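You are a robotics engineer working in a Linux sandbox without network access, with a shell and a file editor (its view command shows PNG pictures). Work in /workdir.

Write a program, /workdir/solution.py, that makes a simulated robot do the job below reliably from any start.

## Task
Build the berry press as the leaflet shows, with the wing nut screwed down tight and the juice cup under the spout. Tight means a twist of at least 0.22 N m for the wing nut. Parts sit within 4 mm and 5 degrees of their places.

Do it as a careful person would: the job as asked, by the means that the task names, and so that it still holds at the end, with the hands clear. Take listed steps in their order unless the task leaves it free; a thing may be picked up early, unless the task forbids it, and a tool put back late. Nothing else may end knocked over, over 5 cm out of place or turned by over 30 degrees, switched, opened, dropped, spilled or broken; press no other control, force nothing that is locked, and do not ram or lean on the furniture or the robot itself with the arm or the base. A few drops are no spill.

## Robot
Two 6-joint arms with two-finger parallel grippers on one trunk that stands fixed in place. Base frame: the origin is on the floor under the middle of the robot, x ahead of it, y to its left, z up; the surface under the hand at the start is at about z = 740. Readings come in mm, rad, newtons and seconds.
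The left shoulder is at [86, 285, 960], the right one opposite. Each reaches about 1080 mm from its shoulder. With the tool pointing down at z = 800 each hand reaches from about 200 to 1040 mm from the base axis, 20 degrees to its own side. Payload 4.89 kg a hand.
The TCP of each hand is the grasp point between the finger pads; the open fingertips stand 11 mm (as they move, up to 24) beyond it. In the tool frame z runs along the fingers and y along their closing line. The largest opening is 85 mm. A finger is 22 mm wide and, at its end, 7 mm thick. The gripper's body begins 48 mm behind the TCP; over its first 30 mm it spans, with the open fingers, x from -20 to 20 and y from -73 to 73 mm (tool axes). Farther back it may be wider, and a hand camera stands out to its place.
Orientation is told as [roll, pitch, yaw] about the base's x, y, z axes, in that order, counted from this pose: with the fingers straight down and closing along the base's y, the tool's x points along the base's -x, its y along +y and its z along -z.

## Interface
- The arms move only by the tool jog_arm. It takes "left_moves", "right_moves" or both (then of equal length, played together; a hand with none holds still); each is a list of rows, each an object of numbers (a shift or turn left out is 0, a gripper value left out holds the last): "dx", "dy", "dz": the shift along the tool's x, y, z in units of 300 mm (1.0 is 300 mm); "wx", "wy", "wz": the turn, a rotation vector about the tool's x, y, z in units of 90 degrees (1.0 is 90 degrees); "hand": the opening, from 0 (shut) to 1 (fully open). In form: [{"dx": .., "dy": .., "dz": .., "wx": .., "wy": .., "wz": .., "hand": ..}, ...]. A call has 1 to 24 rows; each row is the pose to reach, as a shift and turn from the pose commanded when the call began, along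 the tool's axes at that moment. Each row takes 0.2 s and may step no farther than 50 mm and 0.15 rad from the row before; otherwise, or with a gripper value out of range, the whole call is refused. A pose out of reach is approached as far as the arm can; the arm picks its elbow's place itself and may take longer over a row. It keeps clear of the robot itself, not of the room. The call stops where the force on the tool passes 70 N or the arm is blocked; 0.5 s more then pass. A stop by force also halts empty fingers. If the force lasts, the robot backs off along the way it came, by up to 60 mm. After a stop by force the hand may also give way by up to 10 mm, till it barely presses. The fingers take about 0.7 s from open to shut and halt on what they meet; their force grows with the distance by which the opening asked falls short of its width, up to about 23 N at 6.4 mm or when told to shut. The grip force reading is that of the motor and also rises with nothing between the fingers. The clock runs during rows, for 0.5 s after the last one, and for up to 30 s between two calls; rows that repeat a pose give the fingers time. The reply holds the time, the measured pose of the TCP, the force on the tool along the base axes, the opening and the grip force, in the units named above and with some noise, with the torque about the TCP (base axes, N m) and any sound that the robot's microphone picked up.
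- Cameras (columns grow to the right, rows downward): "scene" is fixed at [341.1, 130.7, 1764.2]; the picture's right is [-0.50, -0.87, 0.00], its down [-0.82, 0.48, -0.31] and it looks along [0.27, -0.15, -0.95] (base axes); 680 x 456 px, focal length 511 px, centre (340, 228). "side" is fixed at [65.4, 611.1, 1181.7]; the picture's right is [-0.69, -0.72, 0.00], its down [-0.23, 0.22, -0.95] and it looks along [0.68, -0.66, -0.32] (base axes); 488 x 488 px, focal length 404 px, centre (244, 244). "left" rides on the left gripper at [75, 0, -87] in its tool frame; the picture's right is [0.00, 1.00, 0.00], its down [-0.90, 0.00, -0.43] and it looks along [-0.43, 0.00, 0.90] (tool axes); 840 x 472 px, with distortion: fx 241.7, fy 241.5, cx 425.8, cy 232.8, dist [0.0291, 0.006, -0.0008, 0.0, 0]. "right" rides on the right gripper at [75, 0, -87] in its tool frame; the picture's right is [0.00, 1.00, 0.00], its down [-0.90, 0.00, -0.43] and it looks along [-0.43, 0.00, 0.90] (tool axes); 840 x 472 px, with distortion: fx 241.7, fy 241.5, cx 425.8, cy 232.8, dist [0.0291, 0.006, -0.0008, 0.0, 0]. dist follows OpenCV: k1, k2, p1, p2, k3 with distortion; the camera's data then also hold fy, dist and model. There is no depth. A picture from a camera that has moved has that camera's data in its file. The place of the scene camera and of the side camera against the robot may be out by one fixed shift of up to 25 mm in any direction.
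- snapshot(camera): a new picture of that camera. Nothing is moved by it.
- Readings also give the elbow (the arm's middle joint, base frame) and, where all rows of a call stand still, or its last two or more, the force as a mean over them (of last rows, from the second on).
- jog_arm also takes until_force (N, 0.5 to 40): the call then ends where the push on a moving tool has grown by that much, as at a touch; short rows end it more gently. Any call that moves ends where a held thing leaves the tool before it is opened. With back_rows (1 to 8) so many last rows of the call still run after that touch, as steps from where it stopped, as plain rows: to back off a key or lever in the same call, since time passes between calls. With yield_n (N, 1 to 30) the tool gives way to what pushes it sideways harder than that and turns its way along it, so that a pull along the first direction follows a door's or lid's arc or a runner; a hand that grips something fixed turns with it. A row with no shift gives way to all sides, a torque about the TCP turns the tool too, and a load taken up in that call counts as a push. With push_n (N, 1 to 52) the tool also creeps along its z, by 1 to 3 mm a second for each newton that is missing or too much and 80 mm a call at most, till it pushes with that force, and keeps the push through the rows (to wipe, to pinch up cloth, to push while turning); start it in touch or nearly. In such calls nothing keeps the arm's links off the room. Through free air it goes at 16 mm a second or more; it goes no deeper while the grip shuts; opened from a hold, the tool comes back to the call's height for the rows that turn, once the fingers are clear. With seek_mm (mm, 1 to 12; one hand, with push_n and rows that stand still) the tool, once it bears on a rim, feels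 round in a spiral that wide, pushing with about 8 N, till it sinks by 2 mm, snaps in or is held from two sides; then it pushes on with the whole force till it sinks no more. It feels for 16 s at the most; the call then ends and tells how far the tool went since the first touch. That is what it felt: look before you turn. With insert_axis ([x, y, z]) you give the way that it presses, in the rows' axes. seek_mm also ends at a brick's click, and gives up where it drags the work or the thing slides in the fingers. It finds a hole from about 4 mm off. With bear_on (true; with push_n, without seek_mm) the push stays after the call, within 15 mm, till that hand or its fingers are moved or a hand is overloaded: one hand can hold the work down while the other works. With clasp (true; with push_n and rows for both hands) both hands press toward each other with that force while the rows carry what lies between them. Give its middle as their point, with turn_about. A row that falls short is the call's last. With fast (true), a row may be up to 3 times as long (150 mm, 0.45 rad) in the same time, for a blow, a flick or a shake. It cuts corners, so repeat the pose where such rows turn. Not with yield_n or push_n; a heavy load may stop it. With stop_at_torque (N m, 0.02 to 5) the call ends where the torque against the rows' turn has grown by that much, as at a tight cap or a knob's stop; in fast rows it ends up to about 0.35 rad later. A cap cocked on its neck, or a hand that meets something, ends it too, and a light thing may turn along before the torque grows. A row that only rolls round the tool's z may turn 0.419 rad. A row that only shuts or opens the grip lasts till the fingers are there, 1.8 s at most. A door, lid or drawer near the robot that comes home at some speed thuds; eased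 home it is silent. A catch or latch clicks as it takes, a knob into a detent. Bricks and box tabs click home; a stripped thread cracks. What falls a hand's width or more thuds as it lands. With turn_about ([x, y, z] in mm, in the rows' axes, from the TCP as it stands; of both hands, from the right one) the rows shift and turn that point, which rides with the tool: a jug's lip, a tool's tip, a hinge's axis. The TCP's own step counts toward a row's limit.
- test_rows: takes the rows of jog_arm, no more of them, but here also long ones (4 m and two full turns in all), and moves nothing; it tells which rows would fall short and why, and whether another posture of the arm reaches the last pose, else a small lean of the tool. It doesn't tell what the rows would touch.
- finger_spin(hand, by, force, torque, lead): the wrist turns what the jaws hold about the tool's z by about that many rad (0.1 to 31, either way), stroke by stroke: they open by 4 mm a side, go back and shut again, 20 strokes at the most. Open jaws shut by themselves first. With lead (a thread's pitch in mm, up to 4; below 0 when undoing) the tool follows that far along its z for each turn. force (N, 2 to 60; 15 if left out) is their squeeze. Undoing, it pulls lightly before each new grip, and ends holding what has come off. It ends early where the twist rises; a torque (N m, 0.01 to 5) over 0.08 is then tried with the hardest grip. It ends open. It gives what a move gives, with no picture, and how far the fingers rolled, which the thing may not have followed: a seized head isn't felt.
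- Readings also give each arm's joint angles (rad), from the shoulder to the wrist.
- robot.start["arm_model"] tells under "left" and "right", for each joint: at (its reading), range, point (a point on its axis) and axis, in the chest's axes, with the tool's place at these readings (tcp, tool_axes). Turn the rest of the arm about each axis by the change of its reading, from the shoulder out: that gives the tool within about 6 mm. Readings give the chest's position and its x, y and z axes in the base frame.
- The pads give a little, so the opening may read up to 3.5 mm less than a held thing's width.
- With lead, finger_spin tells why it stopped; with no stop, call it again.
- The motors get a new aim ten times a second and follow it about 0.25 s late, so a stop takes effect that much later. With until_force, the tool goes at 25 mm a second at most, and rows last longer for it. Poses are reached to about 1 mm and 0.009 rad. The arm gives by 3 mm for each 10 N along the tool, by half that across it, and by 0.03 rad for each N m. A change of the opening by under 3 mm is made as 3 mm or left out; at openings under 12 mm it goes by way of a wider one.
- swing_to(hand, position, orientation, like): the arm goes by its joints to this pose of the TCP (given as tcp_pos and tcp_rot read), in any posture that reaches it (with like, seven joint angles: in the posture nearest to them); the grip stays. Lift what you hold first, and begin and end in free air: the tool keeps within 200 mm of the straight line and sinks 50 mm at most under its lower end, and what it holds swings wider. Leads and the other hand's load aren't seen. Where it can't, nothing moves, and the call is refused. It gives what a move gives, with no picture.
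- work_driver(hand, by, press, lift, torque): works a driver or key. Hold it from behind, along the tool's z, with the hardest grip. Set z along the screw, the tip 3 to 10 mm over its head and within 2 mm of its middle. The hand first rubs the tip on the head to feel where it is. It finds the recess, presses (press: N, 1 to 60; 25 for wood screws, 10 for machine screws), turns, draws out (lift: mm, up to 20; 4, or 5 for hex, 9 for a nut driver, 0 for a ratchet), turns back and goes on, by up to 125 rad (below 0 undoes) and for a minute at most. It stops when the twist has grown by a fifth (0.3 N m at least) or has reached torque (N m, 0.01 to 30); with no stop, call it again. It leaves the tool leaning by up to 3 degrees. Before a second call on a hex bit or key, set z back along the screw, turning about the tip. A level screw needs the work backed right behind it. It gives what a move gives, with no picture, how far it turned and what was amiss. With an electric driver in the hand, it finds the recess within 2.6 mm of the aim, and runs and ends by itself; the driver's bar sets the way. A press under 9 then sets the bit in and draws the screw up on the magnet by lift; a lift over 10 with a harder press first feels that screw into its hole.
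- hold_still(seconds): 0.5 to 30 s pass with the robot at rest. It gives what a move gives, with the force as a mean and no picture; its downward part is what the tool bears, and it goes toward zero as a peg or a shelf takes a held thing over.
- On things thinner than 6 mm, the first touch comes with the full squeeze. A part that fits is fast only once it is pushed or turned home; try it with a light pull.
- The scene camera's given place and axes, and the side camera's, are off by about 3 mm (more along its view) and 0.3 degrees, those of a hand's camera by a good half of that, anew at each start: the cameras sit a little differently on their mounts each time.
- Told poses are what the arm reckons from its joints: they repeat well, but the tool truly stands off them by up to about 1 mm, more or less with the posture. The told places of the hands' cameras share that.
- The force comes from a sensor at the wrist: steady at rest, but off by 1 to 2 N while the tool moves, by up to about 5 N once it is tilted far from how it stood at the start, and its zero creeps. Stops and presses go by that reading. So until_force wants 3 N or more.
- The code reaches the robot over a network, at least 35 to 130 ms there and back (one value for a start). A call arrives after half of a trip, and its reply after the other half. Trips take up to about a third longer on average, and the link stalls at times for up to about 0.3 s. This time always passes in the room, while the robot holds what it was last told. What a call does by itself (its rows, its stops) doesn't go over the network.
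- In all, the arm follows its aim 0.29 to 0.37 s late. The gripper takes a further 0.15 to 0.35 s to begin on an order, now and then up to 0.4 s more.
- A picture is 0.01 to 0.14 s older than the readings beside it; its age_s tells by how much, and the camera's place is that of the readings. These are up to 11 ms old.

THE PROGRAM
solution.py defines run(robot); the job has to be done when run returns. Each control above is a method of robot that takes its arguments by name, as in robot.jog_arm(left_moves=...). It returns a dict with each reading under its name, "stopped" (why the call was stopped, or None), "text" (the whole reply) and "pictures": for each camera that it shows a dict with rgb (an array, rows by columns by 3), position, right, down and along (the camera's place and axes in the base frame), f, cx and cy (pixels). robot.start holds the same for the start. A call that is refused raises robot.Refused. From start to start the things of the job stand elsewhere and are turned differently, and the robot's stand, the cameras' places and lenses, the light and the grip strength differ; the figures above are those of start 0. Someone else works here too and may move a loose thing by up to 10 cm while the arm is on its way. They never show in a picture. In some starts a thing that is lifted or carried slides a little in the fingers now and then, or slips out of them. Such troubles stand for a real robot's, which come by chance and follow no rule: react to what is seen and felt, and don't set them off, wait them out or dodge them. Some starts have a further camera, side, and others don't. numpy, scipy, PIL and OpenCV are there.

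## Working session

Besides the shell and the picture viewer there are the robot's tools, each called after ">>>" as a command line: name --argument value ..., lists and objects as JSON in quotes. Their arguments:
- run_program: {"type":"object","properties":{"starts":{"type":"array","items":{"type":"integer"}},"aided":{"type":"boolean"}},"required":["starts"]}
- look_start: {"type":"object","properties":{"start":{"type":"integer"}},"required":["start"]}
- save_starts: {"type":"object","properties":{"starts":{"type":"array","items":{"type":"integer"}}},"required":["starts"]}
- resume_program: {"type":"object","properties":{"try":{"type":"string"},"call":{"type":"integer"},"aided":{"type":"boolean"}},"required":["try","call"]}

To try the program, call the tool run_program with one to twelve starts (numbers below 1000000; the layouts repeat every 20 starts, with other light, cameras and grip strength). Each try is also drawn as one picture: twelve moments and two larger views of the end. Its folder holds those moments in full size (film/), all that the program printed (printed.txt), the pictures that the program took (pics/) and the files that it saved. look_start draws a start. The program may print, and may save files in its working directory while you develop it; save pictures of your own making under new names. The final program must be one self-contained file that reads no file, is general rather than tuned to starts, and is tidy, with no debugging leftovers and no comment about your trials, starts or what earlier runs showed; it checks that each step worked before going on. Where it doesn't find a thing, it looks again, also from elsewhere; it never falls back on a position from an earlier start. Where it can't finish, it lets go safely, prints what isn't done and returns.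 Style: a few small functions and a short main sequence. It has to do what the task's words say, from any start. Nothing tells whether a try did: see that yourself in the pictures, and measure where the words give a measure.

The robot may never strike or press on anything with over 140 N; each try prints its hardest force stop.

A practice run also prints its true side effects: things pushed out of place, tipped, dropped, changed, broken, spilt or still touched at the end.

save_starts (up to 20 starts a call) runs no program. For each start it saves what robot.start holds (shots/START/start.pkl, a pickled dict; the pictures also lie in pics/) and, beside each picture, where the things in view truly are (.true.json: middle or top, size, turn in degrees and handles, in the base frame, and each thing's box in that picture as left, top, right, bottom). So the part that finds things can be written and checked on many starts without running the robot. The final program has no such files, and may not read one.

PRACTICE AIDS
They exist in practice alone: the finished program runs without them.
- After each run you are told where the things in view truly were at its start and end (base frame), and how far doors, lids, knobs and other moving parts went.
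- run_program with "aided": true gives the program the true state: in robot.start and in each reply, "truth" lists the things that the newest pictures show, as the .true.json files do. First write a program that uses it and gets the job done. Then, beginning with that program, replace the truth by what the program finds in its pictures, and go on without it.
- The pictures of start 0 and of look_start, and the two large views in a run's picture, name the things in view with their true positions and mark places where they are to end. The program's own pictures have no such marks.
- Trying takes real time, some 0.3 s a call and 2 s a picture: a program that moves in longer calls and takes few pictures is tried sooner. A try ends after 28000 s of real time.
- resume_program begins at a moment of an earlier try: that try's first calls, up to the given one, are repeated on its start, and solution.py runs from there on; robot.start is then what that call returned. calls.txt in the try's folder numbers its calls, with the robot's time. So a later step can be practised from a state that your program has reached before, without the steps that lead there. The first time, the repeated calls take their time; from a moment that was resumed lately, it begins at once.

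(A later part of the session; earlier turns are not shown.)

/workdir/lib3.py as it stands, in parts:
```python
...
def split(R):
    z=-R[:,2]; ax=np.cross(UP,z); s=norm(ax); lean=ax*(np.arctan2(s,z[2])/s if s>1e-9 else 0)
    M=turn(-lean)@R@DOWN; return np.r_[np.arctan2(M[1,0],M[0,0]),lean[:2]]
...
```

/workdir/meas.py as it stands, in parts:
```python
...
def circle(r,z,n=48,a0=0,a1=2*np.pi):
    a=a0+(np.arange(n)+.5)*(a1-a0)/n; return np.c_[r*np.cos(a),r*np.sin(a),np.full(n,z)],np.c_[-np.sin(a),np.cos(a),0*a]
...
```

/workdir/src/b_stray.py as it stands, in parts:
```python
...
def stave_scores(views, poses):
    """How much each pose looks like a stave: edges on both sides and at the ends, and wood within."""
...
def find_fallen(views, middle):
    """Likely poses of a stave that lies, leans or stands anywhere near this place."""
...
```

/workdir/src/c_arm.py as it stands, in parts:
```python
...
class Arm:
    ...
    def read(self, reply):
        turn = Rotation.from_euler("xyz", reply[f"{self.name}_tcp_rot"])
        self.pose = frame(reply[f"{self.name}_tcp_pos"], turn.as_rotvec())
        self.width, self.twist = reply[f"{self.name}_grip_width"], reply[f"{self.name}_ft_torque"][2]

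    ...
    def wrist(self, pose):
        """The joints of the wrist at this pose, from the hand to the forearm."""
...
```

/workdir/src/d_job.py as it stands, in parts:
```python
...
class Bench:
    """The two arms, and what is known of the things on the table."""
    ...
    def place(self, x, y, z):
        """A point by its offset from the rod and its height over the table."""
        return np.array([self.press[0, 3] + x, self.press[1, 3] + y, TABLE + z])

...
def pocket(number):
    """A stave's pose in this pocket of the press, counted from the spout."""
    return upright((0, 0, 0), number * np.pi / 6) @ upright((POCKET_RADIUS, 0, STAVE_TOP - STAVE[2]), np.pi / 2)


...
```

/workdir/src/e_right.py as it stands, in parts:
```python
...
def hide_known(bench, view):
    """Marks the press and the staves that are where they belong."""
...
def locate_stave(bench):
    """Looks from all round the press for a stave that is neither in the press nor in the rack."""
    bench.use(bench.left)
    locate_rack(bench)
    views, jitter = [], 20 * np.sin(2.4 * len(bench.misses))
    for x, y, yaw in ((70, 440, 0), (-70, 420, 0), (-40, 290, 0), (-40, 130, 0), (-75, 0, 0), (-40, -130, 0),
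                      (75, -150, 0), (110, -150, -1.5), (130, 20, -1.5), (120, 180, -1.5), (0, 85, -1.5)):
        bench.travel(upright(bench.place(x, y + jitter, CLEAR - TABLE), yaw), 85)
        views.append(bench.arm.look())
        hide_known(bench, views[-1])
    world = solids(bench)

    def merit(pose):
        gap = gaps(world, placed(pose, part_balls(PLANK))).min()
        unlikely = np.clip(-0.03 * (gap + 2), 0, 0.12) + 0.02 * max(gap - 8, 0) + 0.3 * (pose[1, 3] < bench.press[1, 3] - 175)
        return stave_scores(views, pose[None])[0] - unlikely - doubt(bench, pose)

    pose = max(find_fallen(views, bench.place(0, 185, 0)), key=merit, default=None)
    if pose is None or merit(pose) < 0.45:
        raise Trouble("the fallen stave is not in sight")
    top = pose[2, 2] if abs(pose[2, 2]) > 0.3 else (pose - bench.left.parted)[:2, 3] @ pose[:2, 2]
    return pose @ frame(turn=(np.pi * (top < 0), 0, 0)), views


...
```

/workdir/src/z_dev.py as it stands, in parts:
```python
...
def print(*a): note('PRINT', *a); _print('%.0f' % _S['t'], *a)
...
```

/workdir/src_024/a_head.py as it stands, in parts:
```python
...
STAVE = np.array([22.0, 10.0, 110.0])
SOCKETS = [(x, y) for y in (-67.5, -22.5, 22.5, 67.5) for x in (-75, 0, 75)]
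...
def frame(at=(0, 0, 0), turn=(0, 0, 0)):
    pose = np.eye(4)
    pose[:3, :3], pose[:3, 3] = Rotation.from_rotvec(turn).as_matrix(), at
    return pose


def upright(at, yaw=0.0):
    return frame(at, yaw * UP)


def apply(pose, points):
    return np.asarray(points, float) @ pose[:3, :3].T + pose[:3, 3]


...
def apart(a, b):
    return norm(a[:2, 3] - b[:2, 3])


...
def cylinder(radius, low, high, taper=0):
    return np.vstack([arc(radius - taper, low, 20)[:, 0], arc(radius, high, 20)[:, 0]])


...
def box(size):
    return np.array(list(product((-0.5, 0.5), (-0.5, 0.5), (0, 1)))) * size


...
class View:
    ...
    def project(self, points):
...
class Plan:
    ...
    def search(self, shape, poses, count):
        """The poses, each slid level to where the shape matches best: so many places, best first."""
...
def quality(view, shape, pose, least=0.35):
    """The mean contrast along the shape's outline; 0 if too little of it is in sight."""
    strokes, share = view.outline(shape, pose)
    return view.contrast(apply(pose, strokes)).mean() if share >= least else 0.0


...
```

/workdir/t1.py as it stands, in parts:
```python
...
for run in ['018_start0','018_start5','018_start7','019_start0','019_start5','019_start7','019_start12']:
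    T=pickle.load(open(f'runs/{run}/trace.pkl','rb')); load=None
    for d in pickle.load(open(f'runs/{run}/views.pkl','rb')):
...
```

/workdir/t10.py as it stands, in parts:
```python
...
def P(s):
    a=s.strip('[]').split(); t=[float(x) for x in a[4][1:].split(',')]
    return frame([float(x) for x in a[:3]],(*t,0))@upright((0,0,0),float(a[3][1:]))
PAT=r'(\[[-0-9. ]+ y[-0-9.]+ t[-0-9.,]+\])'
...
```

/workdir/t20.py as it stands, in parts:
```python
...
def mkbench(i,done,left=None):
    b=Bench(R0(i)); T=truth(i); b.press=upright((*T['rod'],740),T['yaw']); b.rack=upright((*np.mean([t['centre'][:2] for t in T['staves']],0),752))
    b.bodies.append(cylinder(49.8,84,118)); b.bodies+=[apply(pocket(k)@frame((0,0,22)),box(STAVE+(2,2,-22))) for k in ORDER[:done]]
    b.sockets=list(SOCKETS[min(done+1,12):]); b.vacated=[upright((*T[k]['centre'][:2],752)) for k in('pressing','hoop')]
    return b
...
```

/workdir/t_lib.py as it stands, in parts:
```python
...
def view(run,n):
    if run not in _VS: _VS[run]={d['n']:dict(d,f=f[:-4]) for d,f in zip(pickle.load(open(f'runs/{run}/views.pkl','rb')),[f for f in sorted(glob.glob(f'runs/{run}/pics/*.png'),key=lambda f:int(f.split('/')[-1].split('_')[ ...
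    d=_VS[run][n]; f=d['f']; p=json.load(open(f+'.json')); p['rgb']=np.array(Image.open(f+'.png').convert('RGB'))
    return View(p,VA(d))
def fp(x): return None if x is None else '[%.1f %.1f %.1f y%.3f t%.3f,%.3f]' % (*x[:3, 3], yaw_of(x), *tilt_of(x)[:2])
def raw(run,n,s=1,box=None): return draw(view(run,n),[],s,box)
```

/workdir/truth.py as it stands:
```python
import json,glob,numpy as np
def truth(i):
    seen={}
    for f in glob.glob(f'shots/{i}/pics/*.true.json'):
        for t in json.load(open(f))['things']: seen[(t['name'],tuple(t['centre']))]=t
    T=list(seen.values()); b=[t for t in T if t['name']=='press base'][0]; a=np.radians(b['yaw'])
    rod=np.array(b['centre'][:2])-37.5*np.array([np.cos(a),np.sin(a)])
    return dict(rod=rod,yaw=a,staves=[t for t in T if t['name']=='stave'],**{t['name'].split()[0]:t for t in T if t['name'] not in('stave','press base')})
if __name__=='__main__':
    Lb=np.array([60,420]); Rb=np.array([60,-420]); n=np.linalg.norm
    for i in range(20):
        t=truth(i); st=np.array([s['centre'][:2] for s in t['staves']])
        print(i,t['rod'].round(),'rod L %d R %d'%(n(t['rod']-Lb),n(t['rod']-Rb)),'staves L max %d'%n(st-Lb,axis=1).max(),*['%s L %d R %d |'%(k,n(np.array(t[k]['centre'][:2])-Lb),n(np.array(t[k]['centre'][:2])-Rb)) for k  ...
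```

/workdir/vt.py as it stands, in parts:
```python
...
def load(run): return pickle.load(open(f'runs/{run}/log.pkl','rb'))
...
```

View /workdir/start0/pics/000_left.png

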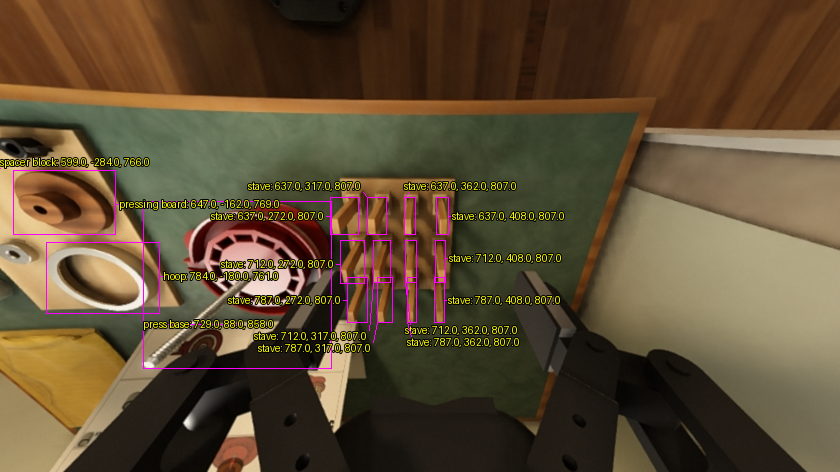

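```bash
cd /workdir; cat t_lib.py; cat > t27.py <<'E'
exec(open('t20.py').read().split("if __name__=='__main__':\n    rng")[0])
b=mkbench(0,0)
for s in (0,6,8,12):
    T=pickle.load(open(f'runs/025_start{s}/trace.pkl','rb')); tt=truth(s)
    print('rod',tt['rod'].round(),'rack',np.mean([t['centre'][:2] for t in tt['staves']],0).round())
    for i,t in enumerate(T):
        if t.get('stopped') and 'blocked' in t['stopped']:
            b.left.read(t); print(s,i+1,b.left.wrist(b.left.pose).round().tolist(),t['left_elbow'])
print('park',b.left.wrist(frame((480,540,1060))).round().tolist())
for s in range(20):
    tt=truth(s); r=np.mean([t['centre'][:2] for t in tt['staves']],0)
    print(s,r.round(),b.left.wrist(frame((r[0]+75,r[1]+67.5,900)))[2].round(),b.left.wrist(frame((r[0]-75,r[1]+67.5,900)))[2].round())
E
python3 t27.py
```

```text
import sys,time,pickle,glob; sys.path.insert(0,'/workdir')
for f in sorted(glob.glob('/workdir/src/[a-f]_*.py')): exec(open(f).read())
from vt import grid
class FA:
    def __init__(s,p):
        s.pose=frame(p['tcp'][0],Rotation.from_matrix(p['tcp'][1]@np.diag([-1.,1,-1])).as_rotvec()); s.width=p.get('width',85); s.mount=np.eye(4)
def mk(p): return View(p,FA(p))
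def draw(v,items,s=2,box=None):
    im=cv2.resize(v.lens['rgb'][...,::-1],None,fx=s,fy=s,interpolation=cv2.INTER_CUBIC)
    for shape,pose,txt in items:
        st=v.outline(shape,pose)[0]
        if len(st):
            for q in (v.project(apply(pose,st[:,0]))+.5)*s-.5: cv2.circle(im,tuple(np.round(q).astype(int)),1 if s>1.9 else 0,(255,255,0),-1)
        q=v.project(pose[:3,3])*s; cv2.putText(im,txt,(int(q[0])-15,int(q[1])),0,.4,(255,255,255))
    return im if box is None else im[int(box[1]*s):int(box[3]*s),int(box[0]*s):int(box[2]*s)]
import json
from PIL import Image
class VA:
    def __init__(s,d): s.pose,s.width,s.mount,s.load=d['pose'],d['width'],d['mount'],d['load']
_VS={}
def view(run,n):
    if run not in _VS: _VS[run]={d['n']:dict(d,f=f[:-4]) for d,f in zip(pickle.load(open(f'runs/{run}/views.pkl','rb')),[f for f in sorted(glob.glob(f'runs/{run}/pics/*.png'),key=lambda f:int(f.split('/')[-1].split('_')[0])) if '/000_' not in f])}
    d=_VS[run][n]; f=d['f']; p=json.load(open(f+'.json')); p['rgb']=np.array(Image.open(f+'.png').convert('RGB'))
    return View(p,VA(d))
def fp(x): return None if x is None else '[%.1f %.1f %.1f y%.3f t%.3f,%.3f]' % (*x[:3, 3], yaw_of(x), *tilt_of(x)[:2])
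def raw(run,n,s=1,box=None): return draw(view(run,n),[],s,box)
rod [728. 125.] rack [712. 340.]
0 102 [[788.0, 519.0, 1156.0], [711.0, 493.0, 1213.0], [669.0, 621.0, 1213.0]] [308.0, 493.9, 1297.1]
0 104 [[791.0, 520.0, 1146.0], [716.0, 495.0, 1207.0], [674.0, 623.0, 1207.0]] [313.1, 496.0, 1292.9]
0 106 [[792.0, 521.0, 1142.0], [718.0, 496.0, 1204.0], [676.0, 623.0, 1204.0]] [315.0, 497.0, 1291.1]
0 107 [[790.0, 520.0, 1161.0], [717.0, 496.0, 1224.0], [675.0, 623.0, 1224.0]] [310.9, 495.9, 1295.1]
rod [652. 148.] rack [612. 390.]
6 71 [[718.0, 575.0, 1276.0], [627.0, 533.0, 1276.0], [572.0, 655.0, 1276.0]] [223.8, 488.1, 1346.1]
6 74 [[719.0, 573.0, 1275.0], [628.0, 532.0, 1275.0], [573.0, 654.0, 1275.0]] [225.1, 488.0, 1345.9]
6 77 [[718.0, 576.0, 1274.0], [627.0, 534.0, 1275.0], [571.0, 656.0, 1275.0]] [223.9, 488.2, 1346.0]
6 80 [[717.0, 577.0, 1274.0], [627.0, 535.0, 1274.0], [570.0, 656.0, 1274.0]] [224.0, 487.9, 1346.1]
rod [709. 116.] rack [716. 344.]
8 179 [[682.0, 597.0, 1341.0], [593.0, 551.0, 1345.0], [531.0, 669.0, 1345.0]] [187.9, 480.1, 1361.0]
8 180 [[678.0, 598.0, 1323.0], [590.0, 551.0, 1326.0], [527.0, 669.0, 1326.0]] [185.9, 479.2, 1362.0]
8 181 [[678.0, 588.0, 1309.0], [589.0, 542.0, 1312.0], [528.0, 661.0, 1312.0]] [185.8, 477.1, 1361.9]
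rod [852. 107.] rack [859. 344.]
12 282 [[829.0, 582.0, 1340.0], [736.0, 545.0, 1345.0], [686.0, 670.0, 1345.0]] [330.9, 520.8, 1271.1]
12 283 [[826.0, 583.0, 1329.0], [733.0, 546.0, 1334.0], [683.0, 670.0, 1334.0]] [324.9, 520.0, 1276.9]
12 284 [[824.0, 572.0, 1321.0], [731.0, 536.0, 1326.0], [683.0, 661.0, 1326.0]] [322.0, 514.1, 1280.9]
park [[480.0, 540.0, 1302.0], [397.0, 484.0, 1302.0], [322.0, 596.0, 1302.0]]
0 [712. 340.] [ 666.  523. 1142.] [ 511.  517. 1142.]
1 [812. 490.] [ 749.  653. 1142.] [ 593.  643. 1142.]
2 [776. 340.] [ 732.  525. 1142.] [ 578.  520. 1142.]
3 [612. 340.] [ 563.  519. 1142.] [ 406.  511. 1142.]
4 [762. 340.] [ 717.  524. 1142.] [ 563.  519. 1142.]
5 [626. 343.] [ 577.  522. 1142.] [ 421.  514. 1142.]
6 [612. 390.] [ 554.  560. 1142.] [ 396.  548. 1142.]
7 [773. 338.] [ 728.  523. 1142.] [ 574.  519. 1142.]
8 [716. 344.] [ 670.  526. 1142.] [ 515.  520. 1142.]
9 [812. 390.] [ 761.  568. 1142.] [ 606.  562. 1142.]
10 [620. 394.] [ 562.  563. 1142.] [ 404.  551. 1142.]
11 [712. 440.] [ 651.  606. 1142.] [ 494.  595. 1142.]
12 [859. 344.] [ 816.  529. 1142.] [ 662.  526. 1142.]
13 [762. 290.] [ 725.  482. 1142.] [ 572.  479. 1142.]
14 [662. 340.] [ 615.  521. 1142.] [ 459.  515. 1142.]
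15 [812. 390.] [ 761.  568. 1142.] [ 606.  562. 1142.]
16 [612. 390.] [ 554.  560. 1142.] [ 396.  548. 1142.]
17 [762. 390.] [ 710.  567. 1142.] [ 554.  560. 1142.]
18 [662. 440.] [ 599.  603. 1142.] [ 441.  590. 1142.]
19 [841. 441.] [ 785.  613. 1142.] [ 629.  605. 1142.]
```

```bash
cd /workdir; python3 - <<'E'
import cv2,numpy as np,pickle
ims=[]
for s in range(20):
    r=pickle.load(open(f'shots/{s}/start.pkl','rb'))
    print(s,r['left_tcp_pos'],r['right_tcp_pos'],r['chest position'])
    a=[cv2.resize(np.ascontiguousarray(r['pictures'][n]['rgb'][:380,:,::-1]),(252,114),interpolation=cv2.INTER_AREA) for n in('right','left')]
    im=np.hstack(a); cv2.putText(im,str(s),(3,14),0,.5,(0,255,255)); ims.append(im)
ims.append(im*0)
cv2.imwrite('v/a.png',np.vstack([np.hstack(ims[i:i+3]) for i in range(0,21,3)]))
E
```

```text
0 [589.0, 386.6, 1051.1] [578.7, -228.1, 1081.4] [0.1, 0.1, 960.2]
1 [489.3, 384.0, 1074.1] [554.3, -85.6, 1121.8] [0.3, 0.2, 959.9]
2 [505.5, 241.4, 1105.8] [520.6, -207.0, 1100.5] [-0.2, -0.1, 960.1]
3 [594.0, 343.3, 1105.7] [550.5, -108.2, 1054.6] [-0.0, -0.1, 960.2]
4 [619.8, 349.8, 1047.3] [565.1, -261.5, 1027.3] [-0.1, 0.0, 959.9]
5 [575.4, 280.6, 1059.6] [548.8, -113.5, 1051.4] [-0.1, -0.0, 960.0]
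6 [655.0, 428.7, 1094.0] [544.6, -133.4, 1099.4] [0.1, -0.1, 959.9]
7 [561.8, 390.5, 1034.8] [623.5, -230.6, 1089.0] [-0.0, -0.1, 960.0]
8 [510.2, 232.9, 1059.9] [530.8, -178.8, 1111.7] [-0.0, 0.1, 960.1]
9 [589.1, 397.1, 1108.8] [548.2, -118.4, 1077.5] [-0.2, -0.0, 959.8]
10 [615.1, 416.6, 1058.8] [555.3, -74.7, 1101.9] [0.1, -0.1, 960.1]
11 [543.1, 353.2, 1092.8] [596.0, -59.6, 1047.8] [-0.0, 0.1, 960.0]
12 [382.2, 632.1, 1048.7] [684.5, -318.7, 1070.2] [-0.2, -0.0, 960.1]
13 [381.8, 624.3, 1039.5] [525.7, -194.1, 1116.6] [0.1, -0.0, 960.2]
14 [585.0, 354.7, 1096.3] [594.1, -226.0, 1084.2] [0.0, 0.1, 960.0]
15 [614.7, 373.1, 1098.5] [554.5, -76.7, 1078.6] [0.0, 0.0, 959.9]
16 [533.3, 411.4, 1064.9] [553.6, -91.6, 1035.1] [0.0, -0.1, 959.8]
17 [557.3, 345.2, 1109.6] [621.9, -171.2, 1072.3] [0.2, 0.0, 959.8]
18 [519.5, 430.4, 1028.9] [556.6, -63.9, 1094.9] [0.2, 0.0, 959.9]
19 [618.4, 470.2, 1120.7] [543.7, -136.1, 1103.7] [0.0, 0.1, 960.0]
```

View /workdir/v/a.png

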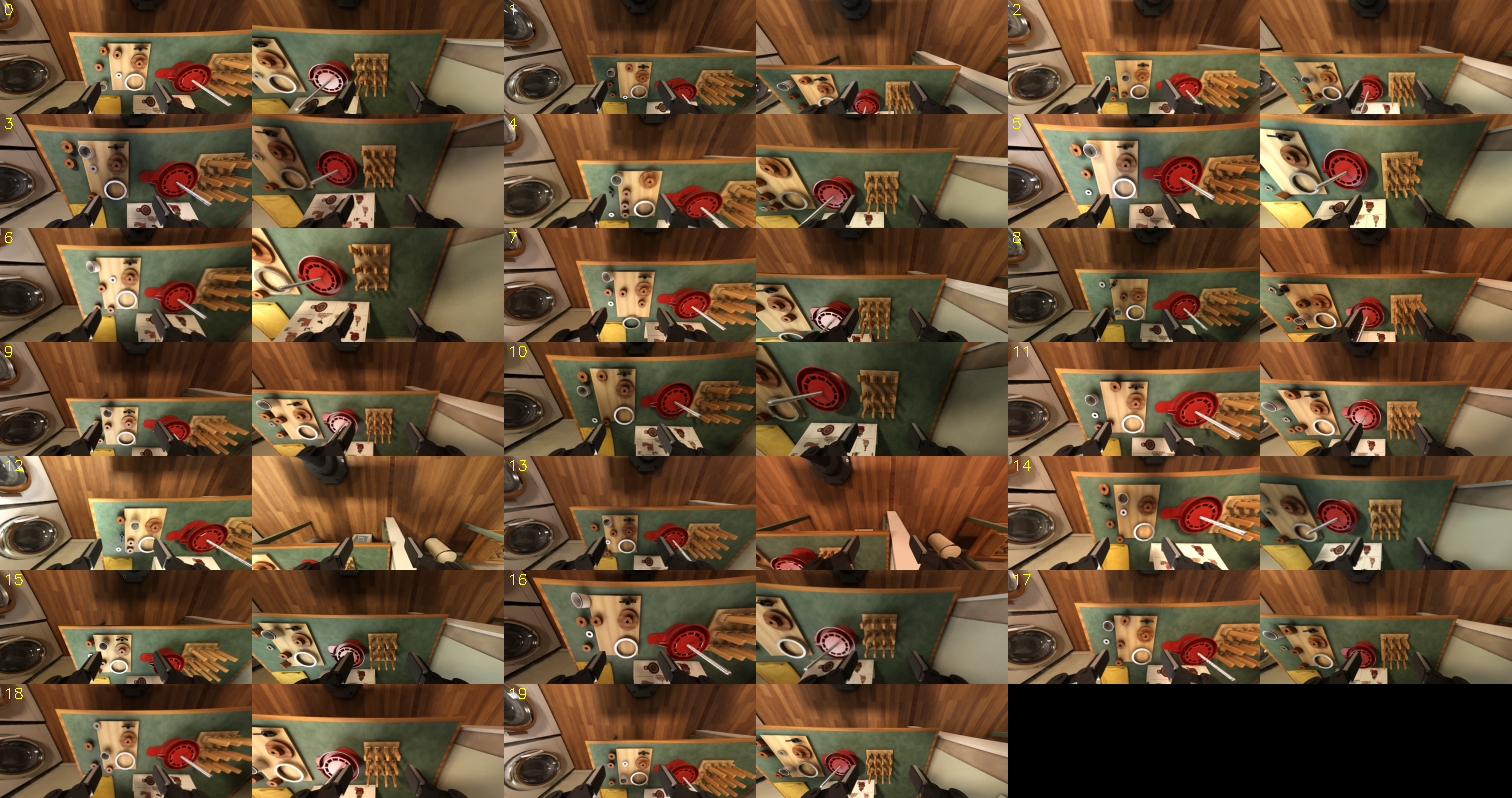

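```bash
cd /workdir; cat > t28.py <<'E'
exec(open('t_lib.py').read())
import re
l=[l for l in open('runs/025_start8/notes.txt') if 'STRAY' in l][0]; ns=[int(x) for x in re.findall(r'v(\d+)',l)]
ims=[]
for n in (ns[0],ns[8]):
    v=view('025_start8',n); im=raw('025_start8',n); print(fp(v.tool))
    for y in (600,650,700,750):
        for x in range(400,1100,25):
            q=v.project(np.array([x,y,740.])); cv2.circle(im,tuple(q.round().astype(int)),1,(0,255,255) if y%100==0 else (255,255,0),-1)
    ims.append(im)
r=pickle.load(open('shots/12/start.pkl','rb')); ims.append(r['pictures']['left']['rgb'][...,::-1])
cv2.imwrite('v/a.png',np.vstack(ims))
E
python3 t28.py
```

```text
[778.0 556.4 1031.1 y-0.001 t-0.002,-0.002]
[838.7 136.7 1030.6 y-1.503 t0.003,0.002]
```

View /workdir/v/a.png

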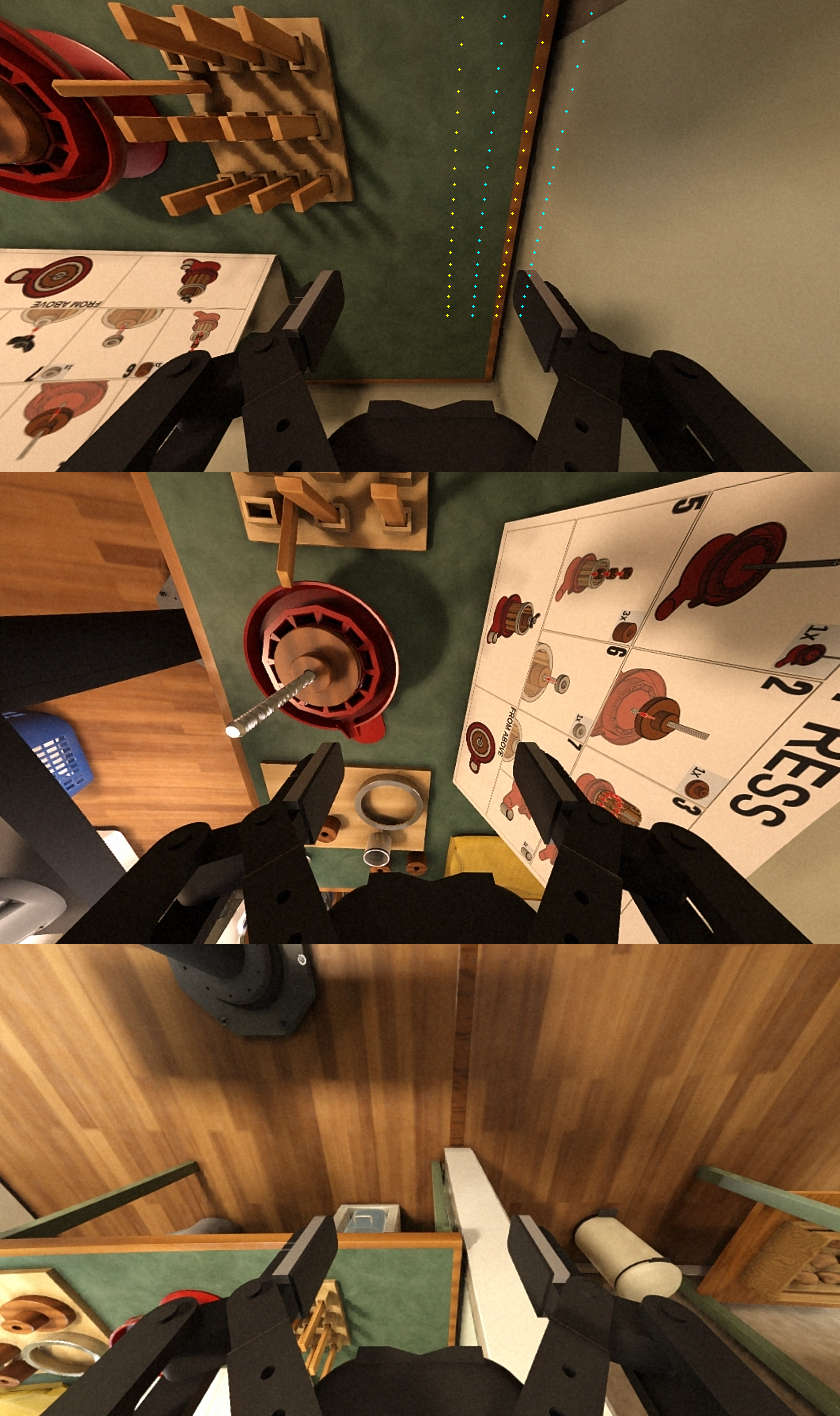

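```bash
cd /workdir; grep -l blocked runs/*/notes.txt | tr '\n' ' '; for s in 1 2 3 4 5 7; do echo == $s; grep -E "DELIB|STRAY|PLAN|out |left as|!" runs/025_start$s/notes.txt | grep -v "force on the tool" | cut -c1-200; done; cat t10.py | head -40; cat t15.py | head -30
```

```text
runs/025_start0/notes.txt runs/025_start12/notes.txt runs/025_start6/notes.txt runs/025_start8/notes.txt == 1
  68  126.7   DELIBERATE DROP [735.6, 421.5, 960.7]
  68  126.7   PRINT Trouble: the part slipped out of the fingers
== 2
  68  120.5   DELIBERATE DROP [754.1, 189.5, 959.7]
  68  120.5   PRINT Trouble: the part slipped out of the fingers
  93  151.4   STRAY <747.1 170.4 870.5 az-1.26 el68.9 roll6> 0.48 (v73 v75 v77 v79 v81 v83 v85 v87 v89 v91 v93) TRUE [745.0, 174.0, 856.0] t20 y-70.0
  93  151.4   PLAN left w 22 c0 [752.5 152.4 928.7 y-1.164 t0.158,0.028] -> <738.1 550.3 795.0 az0.00 el90.0 roll0> [734.7 550.3 856.1 y-0.000 t-0.000,-0.209]
  99  187.4   out [3.3, -10.19, 28.02]
 107  206.1   left as <738.2 550.0 755.9 az-0.59 el89.8 roll-146>
 131  249.9   DELIBERATE DROP [779.4, 271.7, 960.0]
 131  249.9   PRINT Trouble: the part slipped out of the fingers
== 3
  66  115.5   DELIBERATE DROP [538.1, 271.0, 959.6]
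  66  115.5   PRINT Trouble: the part slipped out of the fingers
== 4
  67  115.8   ! left [766.5, 171.5, 960.0] F [-0.1, -0.2, -0.4] w 22.1 heard: thud
  67  115.8   DELIBERATE DROP [766.5, 171.5, 960.0]
  67  115.8   PRINT Trouble: the part slipped out of the fingers
  92  146.3   STRAY <716.5 190.8 795.0 az0.36 el89.4 roll-106> 0.68 (v72 v74 v76 v78 v80 v82 v84 v86 v88 v90 v92) TRUE [717.0, 191.0, 795.0] t0 y-90.0
  92  146.3   PLAN left w 10 c0 [717.1 191.1 856.7 y0.088 t-0.004,0.010] -> <726.2 550.5 795.0 az0.00 el90.0 roll0> [726.2 550.5 856.7 y0.000 t0.000,0.000]
  98  182.6   out [0.37, -0.03, 30.0]
 105  201.0   left as <726.9 551.2 740.2 az-2.59 el89.5 roll58>
 128  238.8   DELIBERATE DROP [763.6, 271.8, 910.0]
 128  238.8   PRINT Trouble: the part slipped out of the fingers
== 5
  68  120.2   ! left [593.9, 168.8, 958.9] F [-0.2, 0.6, -0.5] w 22.1 heard: thud
  68  120.2   DELIBERATE DROP [593.9, 168.8, 958.9]
  68  120.2   PRINT Trouble: the part slipped out of the fingers
  93  151.7   STRAY <560.2 223.8 765.5 az1.74 el22.8 roll170> 0.69 (v73 v75 v77 v79 v81 v83 v85 v87 v89 v91 v93) TRUE [559.0, 223.0, 765.0] t68 y-88.0
  93  151.7   PLAN left w 22 c2 [554.6 240.9 788.2 y1.651 t-0.104,-0.177] -> <582.0 551.3 795.0 az0.00 el90.0 roll0> [567.7 551.3 820.2 y-0.000 t-0.000,-1.047]
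 100  194.7   out [-17.32, 10.0, 15.0]
 108  216.1   left as <581.3 552.0 740.7 az-0.63 el89.5 roll-144>
 134  263.5   DELIBERATE DROP [636.2, 158.1, 959.7]
 134  263.5   PRINT Trouble: the part slipped out of the fingers
 136  267.7   ! left [628.1, 320.5, 1060.6] F [-0.5, 1.0, -0.4] w 85.3 heard: thud
== 7
  66  118.7   DELIBERATE DROP [698.7, 271.5, 960.2]
  66  118.7   PRINT Trouble: the part slipped out of the fingers
exec(open('t_lib.py').read())
import re
def P(s):
    a=s.strip('[]').split(); t=[float(x) for x in a[4][1:].split(',')]
    return frame([float(x) for x in a[:3]],(*t,0))@upright((0,0,0),float(a[3][1:]))
PAT=r'(\[[-0-9. ]+ y[-0-9.]+ t[-0-9.,]+\])'
if __name__=='__main__':
  for run in [r.split('/')[-1] for r in sorted(glob.glob('runs/021_*'))]:
    L=open(f'runs/{run}/notes.txt').read().split('\n'); rack=None; socks=list(SOCKETS); o=[]; pk=[]; nut=[]; press=None
    for i,l in enumerate(L):
        m=re.search(r'fit v(\d+) (\S+) ([-0-9.]+) (OK|NO) '+PAT,l)
        if 'release' in l: rel=P(re.search(PAT,l).group(1))
        if ' load [' in l and 'take' not in l: load=P(re.search(PAT,l).group(1))
        if not m: continue
        p=P(m.group(5)); n=int(m.group(1))
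        if m.group(2)=='press_': press=p
        if m.group(2)=='<lambd' and p[2,3]==752: rack=p
        if m.group(2)=='stave_' and p[2,3]==752:
            v=view(run,n); sh=rack_shape(socks); r=fit([v],sh,rack); e=r@frame((*socks[0],0)); s=see_stave(v,e,4,0)
            e0=rack@frame((*socks[0],0))
            o.append('%.2f/%.2f(%.0f,%.0f)'%(quality(v,sh,r,.15),quality(v,stave_shape,s,.15),*(s-e)[:2,3]))
            socks=socks[1:]+(socks[:1] if m.group(4)=='NO' else [])
        if m.group(2)=='stave_' and p[2,3]==802:
            v=view(run,n); c=v.colour(apply(p,rectangle(7,2,110,4,2)[:,0])); pk.append('%s%s:%.2f,%.2f'%(m.group(3),'' if m.group(4)=='OK' else '!',c[0]/c[1],c[1]/c[2]))
        if m.group(2)=='shape' and 955<p[2,3]<970 and m.group(4)=='OK': nut.append('%s dyaw %.2f'%(m.group(3),wrap(yaw_of(p)-yaw_of(rel@load),np.pi)))
    print(run[4:],*o); print('    ',*pk); print('    ',nut)
exec(open('t10.py').read().split("if __name__")[0])
ORDER=(6,5,7,4,8,3,9,2,10,1,11,0)
def cases(pat='020'):
    for r in sorted(glob.glob(f'runs/{pat}_start*')):
        run=r.split('/')[-1]; L=open(r+'/notes.txt').read().split('\n')
        for i,l in enumerate(L):
            if 'DROP' not in l: continue
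            ns=eval(re.search(r'(\[\d+(, \d+)+\])',l).group(1)); press,rack=[P(x) for x in re.findall(PAT,l)][1:]; left,done=map(int,l.split()[-2:])
            tr=[]
            for m in L[i+1:]:
                if 'stray' not in m: break
                tr.append(eval(m[m.index('{'):]))
            vs=[view(run,n) for n in ns]
            for v in vs:
                v.hide(apply(press,cylinder(97,74,76)),TABLE+60); v.hide(apply(press,cylinder(8,FLOOR,ROD_TOP)),9999)
                for k in ORDER[:done]: v.hide(apply(press@pocket(k)@frame((0,0,22)),box(STAVE+(6,6,-20))),9999)
                for s in SOCKETS[12-left:]: v.hide(apply(rack@frame((*s,20)),box(STAVE+(6,6,-18))),9999)
            yield run,vs,press,rack,tr
def mark(v,ps,c,h=110,size=330):
    c=v.project(np.array(c,float)); x,y=int(np.clip(c[0]-h,0,840-2*h)),int(np.clip(c[1]-h,0,472-2*h))
    return cv2.resize(draw(v,[(fallen_shape(PLANK),p,t) for p,t in ps],2,(x,y,x+2*h,y+2*h)),(size,size),interpolation=cv2.INTER_AREA)
if __name__=='__main__':
  ims=[]
  for run,vs,press,rack,tr in list(cases())[int(sys.argv[1]):int(sys.argv[2])]:
    t0=time.time(); F=np.array(find_fallen(vs,press[:2,3]+(0,80))); S=stave_scores(vs,F); keep=[]
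    for i in np.argsort(-S):
        if all(norm(F[i,:3,3]-F[j,:3,3])>25 for j in keep): keep.append(i)
    def d(p): return min([norm(p[:3,3]-t['centre']) for t in tr]+[99])
    print(run[4:],'%.0fs'%(time.time()-t0),len(tr),*['%.2f(%d,%d,%d t%d d%d)'%(S[i],*(F[i]-press)[:3,3],np.degrees(np.arccos(abs(F[i,2,2]))),d(F[i])) for i in keep[:4]],flush=True)
    ims.append(mark(vs[0],[(F[i],'%.2f'%S[i]) for i in keep[:4]],press[:3,3]+(0,90,30),130))
```

```bash
cd /workdir; cat > t29.py <<'E'
exec(open('t23.py').read().split("if __name__")[0].replace('exec(open(\'t10.py\').read().split("','')) if False else None
exec(open('t10.py').read().split("if __name__")[0])
ORDER=(6,5,7,4,8,3,9,2,10,1,11,0)
class R0:
    def __init__(s,i): s.start=pickle.load(open(f'shots/{i%20}/start.pkl','rb'))
def searches(run,count=11):
    """each stave search of a run: bench, views, true strays"""
    L=open(f'runs/{run}/notes.txt').read().split('\n'); T=pickle.load(open(f'runs/{run}/trace.pkl','rb')); V=[d['n'] for d in pickle.load(open(f'runs/{run}/views.pkl','rb'))]
    press=rack=None; done=[]; taken=[]; cur=None; last=None
    for l in L:
        m=re.search(r'fit v(\d+) (\S+) ([-0-9.]+) OK '+PAT,l)
        if m:
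            p=P(m.group(4))
            if m.group(2)=='press_': press=p
            if m.group(2)=='<lambd' and p[2,3]==752: rack=p
        if '> achieve' in l: cur=l.split()[-1]
        if '======== True' in l and cur.isdigit() and rack is not None: done.append(int(cur))
        if ' take [' in l and rack is not None:
            h=P(re.search(PAT,l).group(1)); taken+=[s for s in SOCKETS if apart(rack@frame((*s,0)),h)<6 and h[2,3]>860]
        if 'STRAY' in l or 'fallen stave is not in sight' in l:
            n=int(l.split()[0]); ns=[k for k in V if k<=n][-count:]
            b=Bench(R0(int(run.split('start')[1]))); b.press,b.rack=press,rack; b.sockets=[s for s in SOCKETS if s not in taken]; b.unset=12-len(done)
            b.bodies.append(cylinder(49.8,84,118)); b.bodies+=[apply(pocket(k)@frame((0,0,22)),box(STAVE+(2,2,-22))) for k in done]
            known=[apply(rack,(*s,55)) for s in b.sockets]+[apply(press@pocket(k),(0,0,55)) for k in done]
            tr={tuple(t['centre']):t for k in ns for t in T[k-1].get('truth') or [] if t['name']=='stave' and min([norm(q-t['centre']) for q in known]+[99])>6}
            key=(len(taken),len(done),tuple(np.round(np.array(list(tr)).mean(0)/8)) if tr else None)
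            if key==last: continue
            last=key; vs=[view(run,k) for k in ns]
            yield b,vs,list(tr.values()),'STRAY' in l
if __name__=='__main__':
  for run in sys.argv[1:]:
    for b,vs,tr,ok in searches(run):
        for v in vs: hide_known(b,v)
        t0=time.time(); F=np.array(find_fallen(vs,b.place(0,130,0))); S=stave_scores(vs,F)
        d=lambda p:min([norm(p[:3,3]-t['centre']) for t in tr]+[99])
        print(run,ok,[(t['centre'],t['tilt'],t['yaw']) for t in tr][:2],'%.0fs'%(time.time()-t0),*['%.2f(%d,%d,%d t%d d%d)'%(S[i],*(F[i]-b.press)[:3,3],np.degrees(np.arccos(abs(F[i,2,2]))),d(F[i])) for i in np.argsort(-S)[:4]],flush=True)
        for t in tr[:1]:
            if t['tilt']<3:
                p=upright(t['centre'],np.radians(t['yaw']+90)); print('    true upright %.2f'%stave_scores(vs,p[None])[0],'top',['%.2f'%quality(v,stave_shape,p@frame((0,0,-55))) for v in vs])
E
(python3 t29.py 025_start1 025_start2 025_start3 025_start12 > o1.txt 2>&1 &  python3 t29.py 025_start4 025_start5 025_start7 025_start8 > o2.txt 2>&1; wait); cat o1.txt o2.txt
```

```text
025_start1 False [([736.0, 444.0, 820.0], 26, -90.0)] 24s 0.50(-115,180,80 t26 d1) 0.50(-115,180,80 t26 d1) 0.38(53,-219,22 t79 d99) 0.34(55,-224,8 t87 d99)
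025_start2 True [([745.0, 174.0, 856.0], 20, -70.0)] 24s 0.53(-21,62,116 t20 d1) 0.53(-21,62,116 t20 d1) 0.37(52,-217,24 t74 d99) 0.35(89,-223,17 t84 d99)
025_start2 False [([777.0, 273.0, 807.0], 0, -90.0)] 22s 0.46(7,158,67 t1 d0) 0.45(7,158,67 t1 d0) 0.41(-92,262,12 t86 d99) 0.33(87,-225,16 t84 d99)
    true upright 0.41 top ['0.85', '0.87', '0.89', '0.55', '0.77', '0.78', '0.00', '0.00', '0.00', '0.77', '0.36']
025_start3 False [([537.0, 272.0, 807.0], 0, -90.0)] 25s 0.44(-84,144,65 t1 d2) 0.44(85,-236,18 t79 d99) 0.43(-84,144,65 t0 d2) 0.39(84,-233,23 t88 d99)
    true upright 0.38 top ['0.00', '0.82', '0.88', '0.59', '0.73', '0.00', '0.00', '0.00', '0.87', '0.82', '0.64']
025_start12 True [([739.0, 194.0, 745.0], 90, -37.0)] 22s 0.70(-113,87,4 t89 d1) 0.70(-113,87,4 t89 d1) 0.70(-113,87,4 t89 d1) 0.36(-93,270,13 t85 d99)
025_start12 True [([859.0, 186.0, 857.0], 0, -94.0)] 21s 0.58(7,79,120 t0 d3) 0.58(7,79,120 t0 d3) 0.58(7,79,120 t0 d3) 0.38(-93,269,13 t85 d99)
    true upright 0.46 top ['0.00', '0.81', '0.71', '0.81', '0.75', '0.00', '0.00', '0.00', '0.56', '0.00', '0.80']
025_start12 True [([937.0, 184.0, 745.0], 90, -159.0)] 20s 0.71(85,77,9 t83 d4) 0.71(85,77,9 t83 d5) 0.35(-92,269,9 t88 d99) 0.33(75,-213,22 t89 d99)
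025_start4 True [([717.0, 191.0, 795.0], 0, -90.0)] 23s 0.68(-51,97,54 t0 d0) 0.68(-51,97,54 t0 d0) 0.43(-103,282,12 t87 d99) 0.36(77,-201,21 t87 d99)
    true upright 0.65 top ['0.87', '0.86', '0.84', '0.90', '0.90', '0.61', '0.00', '0.00', '0.92', '0.78', '0.86']
025_start4 False [([761.0, 272.0, 807.0], 0, -90.0)] 21s 0.48(-4,177,66 t0 d1) 0.38(-103,209,9 t87 d99) 0.37(79,-201,21 t88 d99) 0.36(-276,260,14 t80 d99)
    true upright 0.47 top ['0.96', '0.90', '0.87', '0.64', '0.86', '0.00', '0.00', '0.00', '0.00', '0.84', '0.49']
025_start5 True [([559.0, 223.0, 765.0], 68, -88.0)] 24s 0.69(-35,132,25 t67 d1) 0.69(-35,132,25 t67 d1) 0.37(-66,210,6 t89 d87) 0.36(-68,283,10 t88 d99)
025_start5 False [([630.0, 162.0, 857.0], 0, -110.0)] 25s 0.55(33,71,116 t0 d1) 0.55(33,70,115 t0 d1) 0.53(33,70,116 t0 d1) 0.36(-72,284,15 t84 d99)
    true upright 0.41 top ['0.00', '0.56', '0.73', '0.85', '0.81', '0.00', '0.44', '0.00', '0.74', '0.67', '0.74']
025_start7 False [([697.0, 271.0, 807.0], 0, -90.0)] 22s 0.43(-76,160,66 t1 d1) 0.40(-76,161,67 t1 d0) 0.38(-99,266,8 t88 d99) 0.36(-100,268,29 t69 d99)
    true upright 0.41 top ['0.83', '0.87', '0.95', '0.83', '0.68', '0.00', '0.00', '0.00', '0.00', '0.88', '0.77']
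025_start8 True [([680.0, 248.0, 797.0], 132, 176.0)] 26s 0.53(-26,133,56 t46 d1) 0.33(-24,129,52 t38 d6) 0.32(82,-222,21 t89 d99) 0.31(83,-220,23 t76 d99)
025_start8 True [([813.0, 187.0, 751.0], 90, -110.0)] 23s 0.67(104,72,9 t89 d2) 0.35(-91,188,11 t86 d99) 0.34(-93,261,13 t87 d99) 0.32(59,312,8 t87 d99)
```

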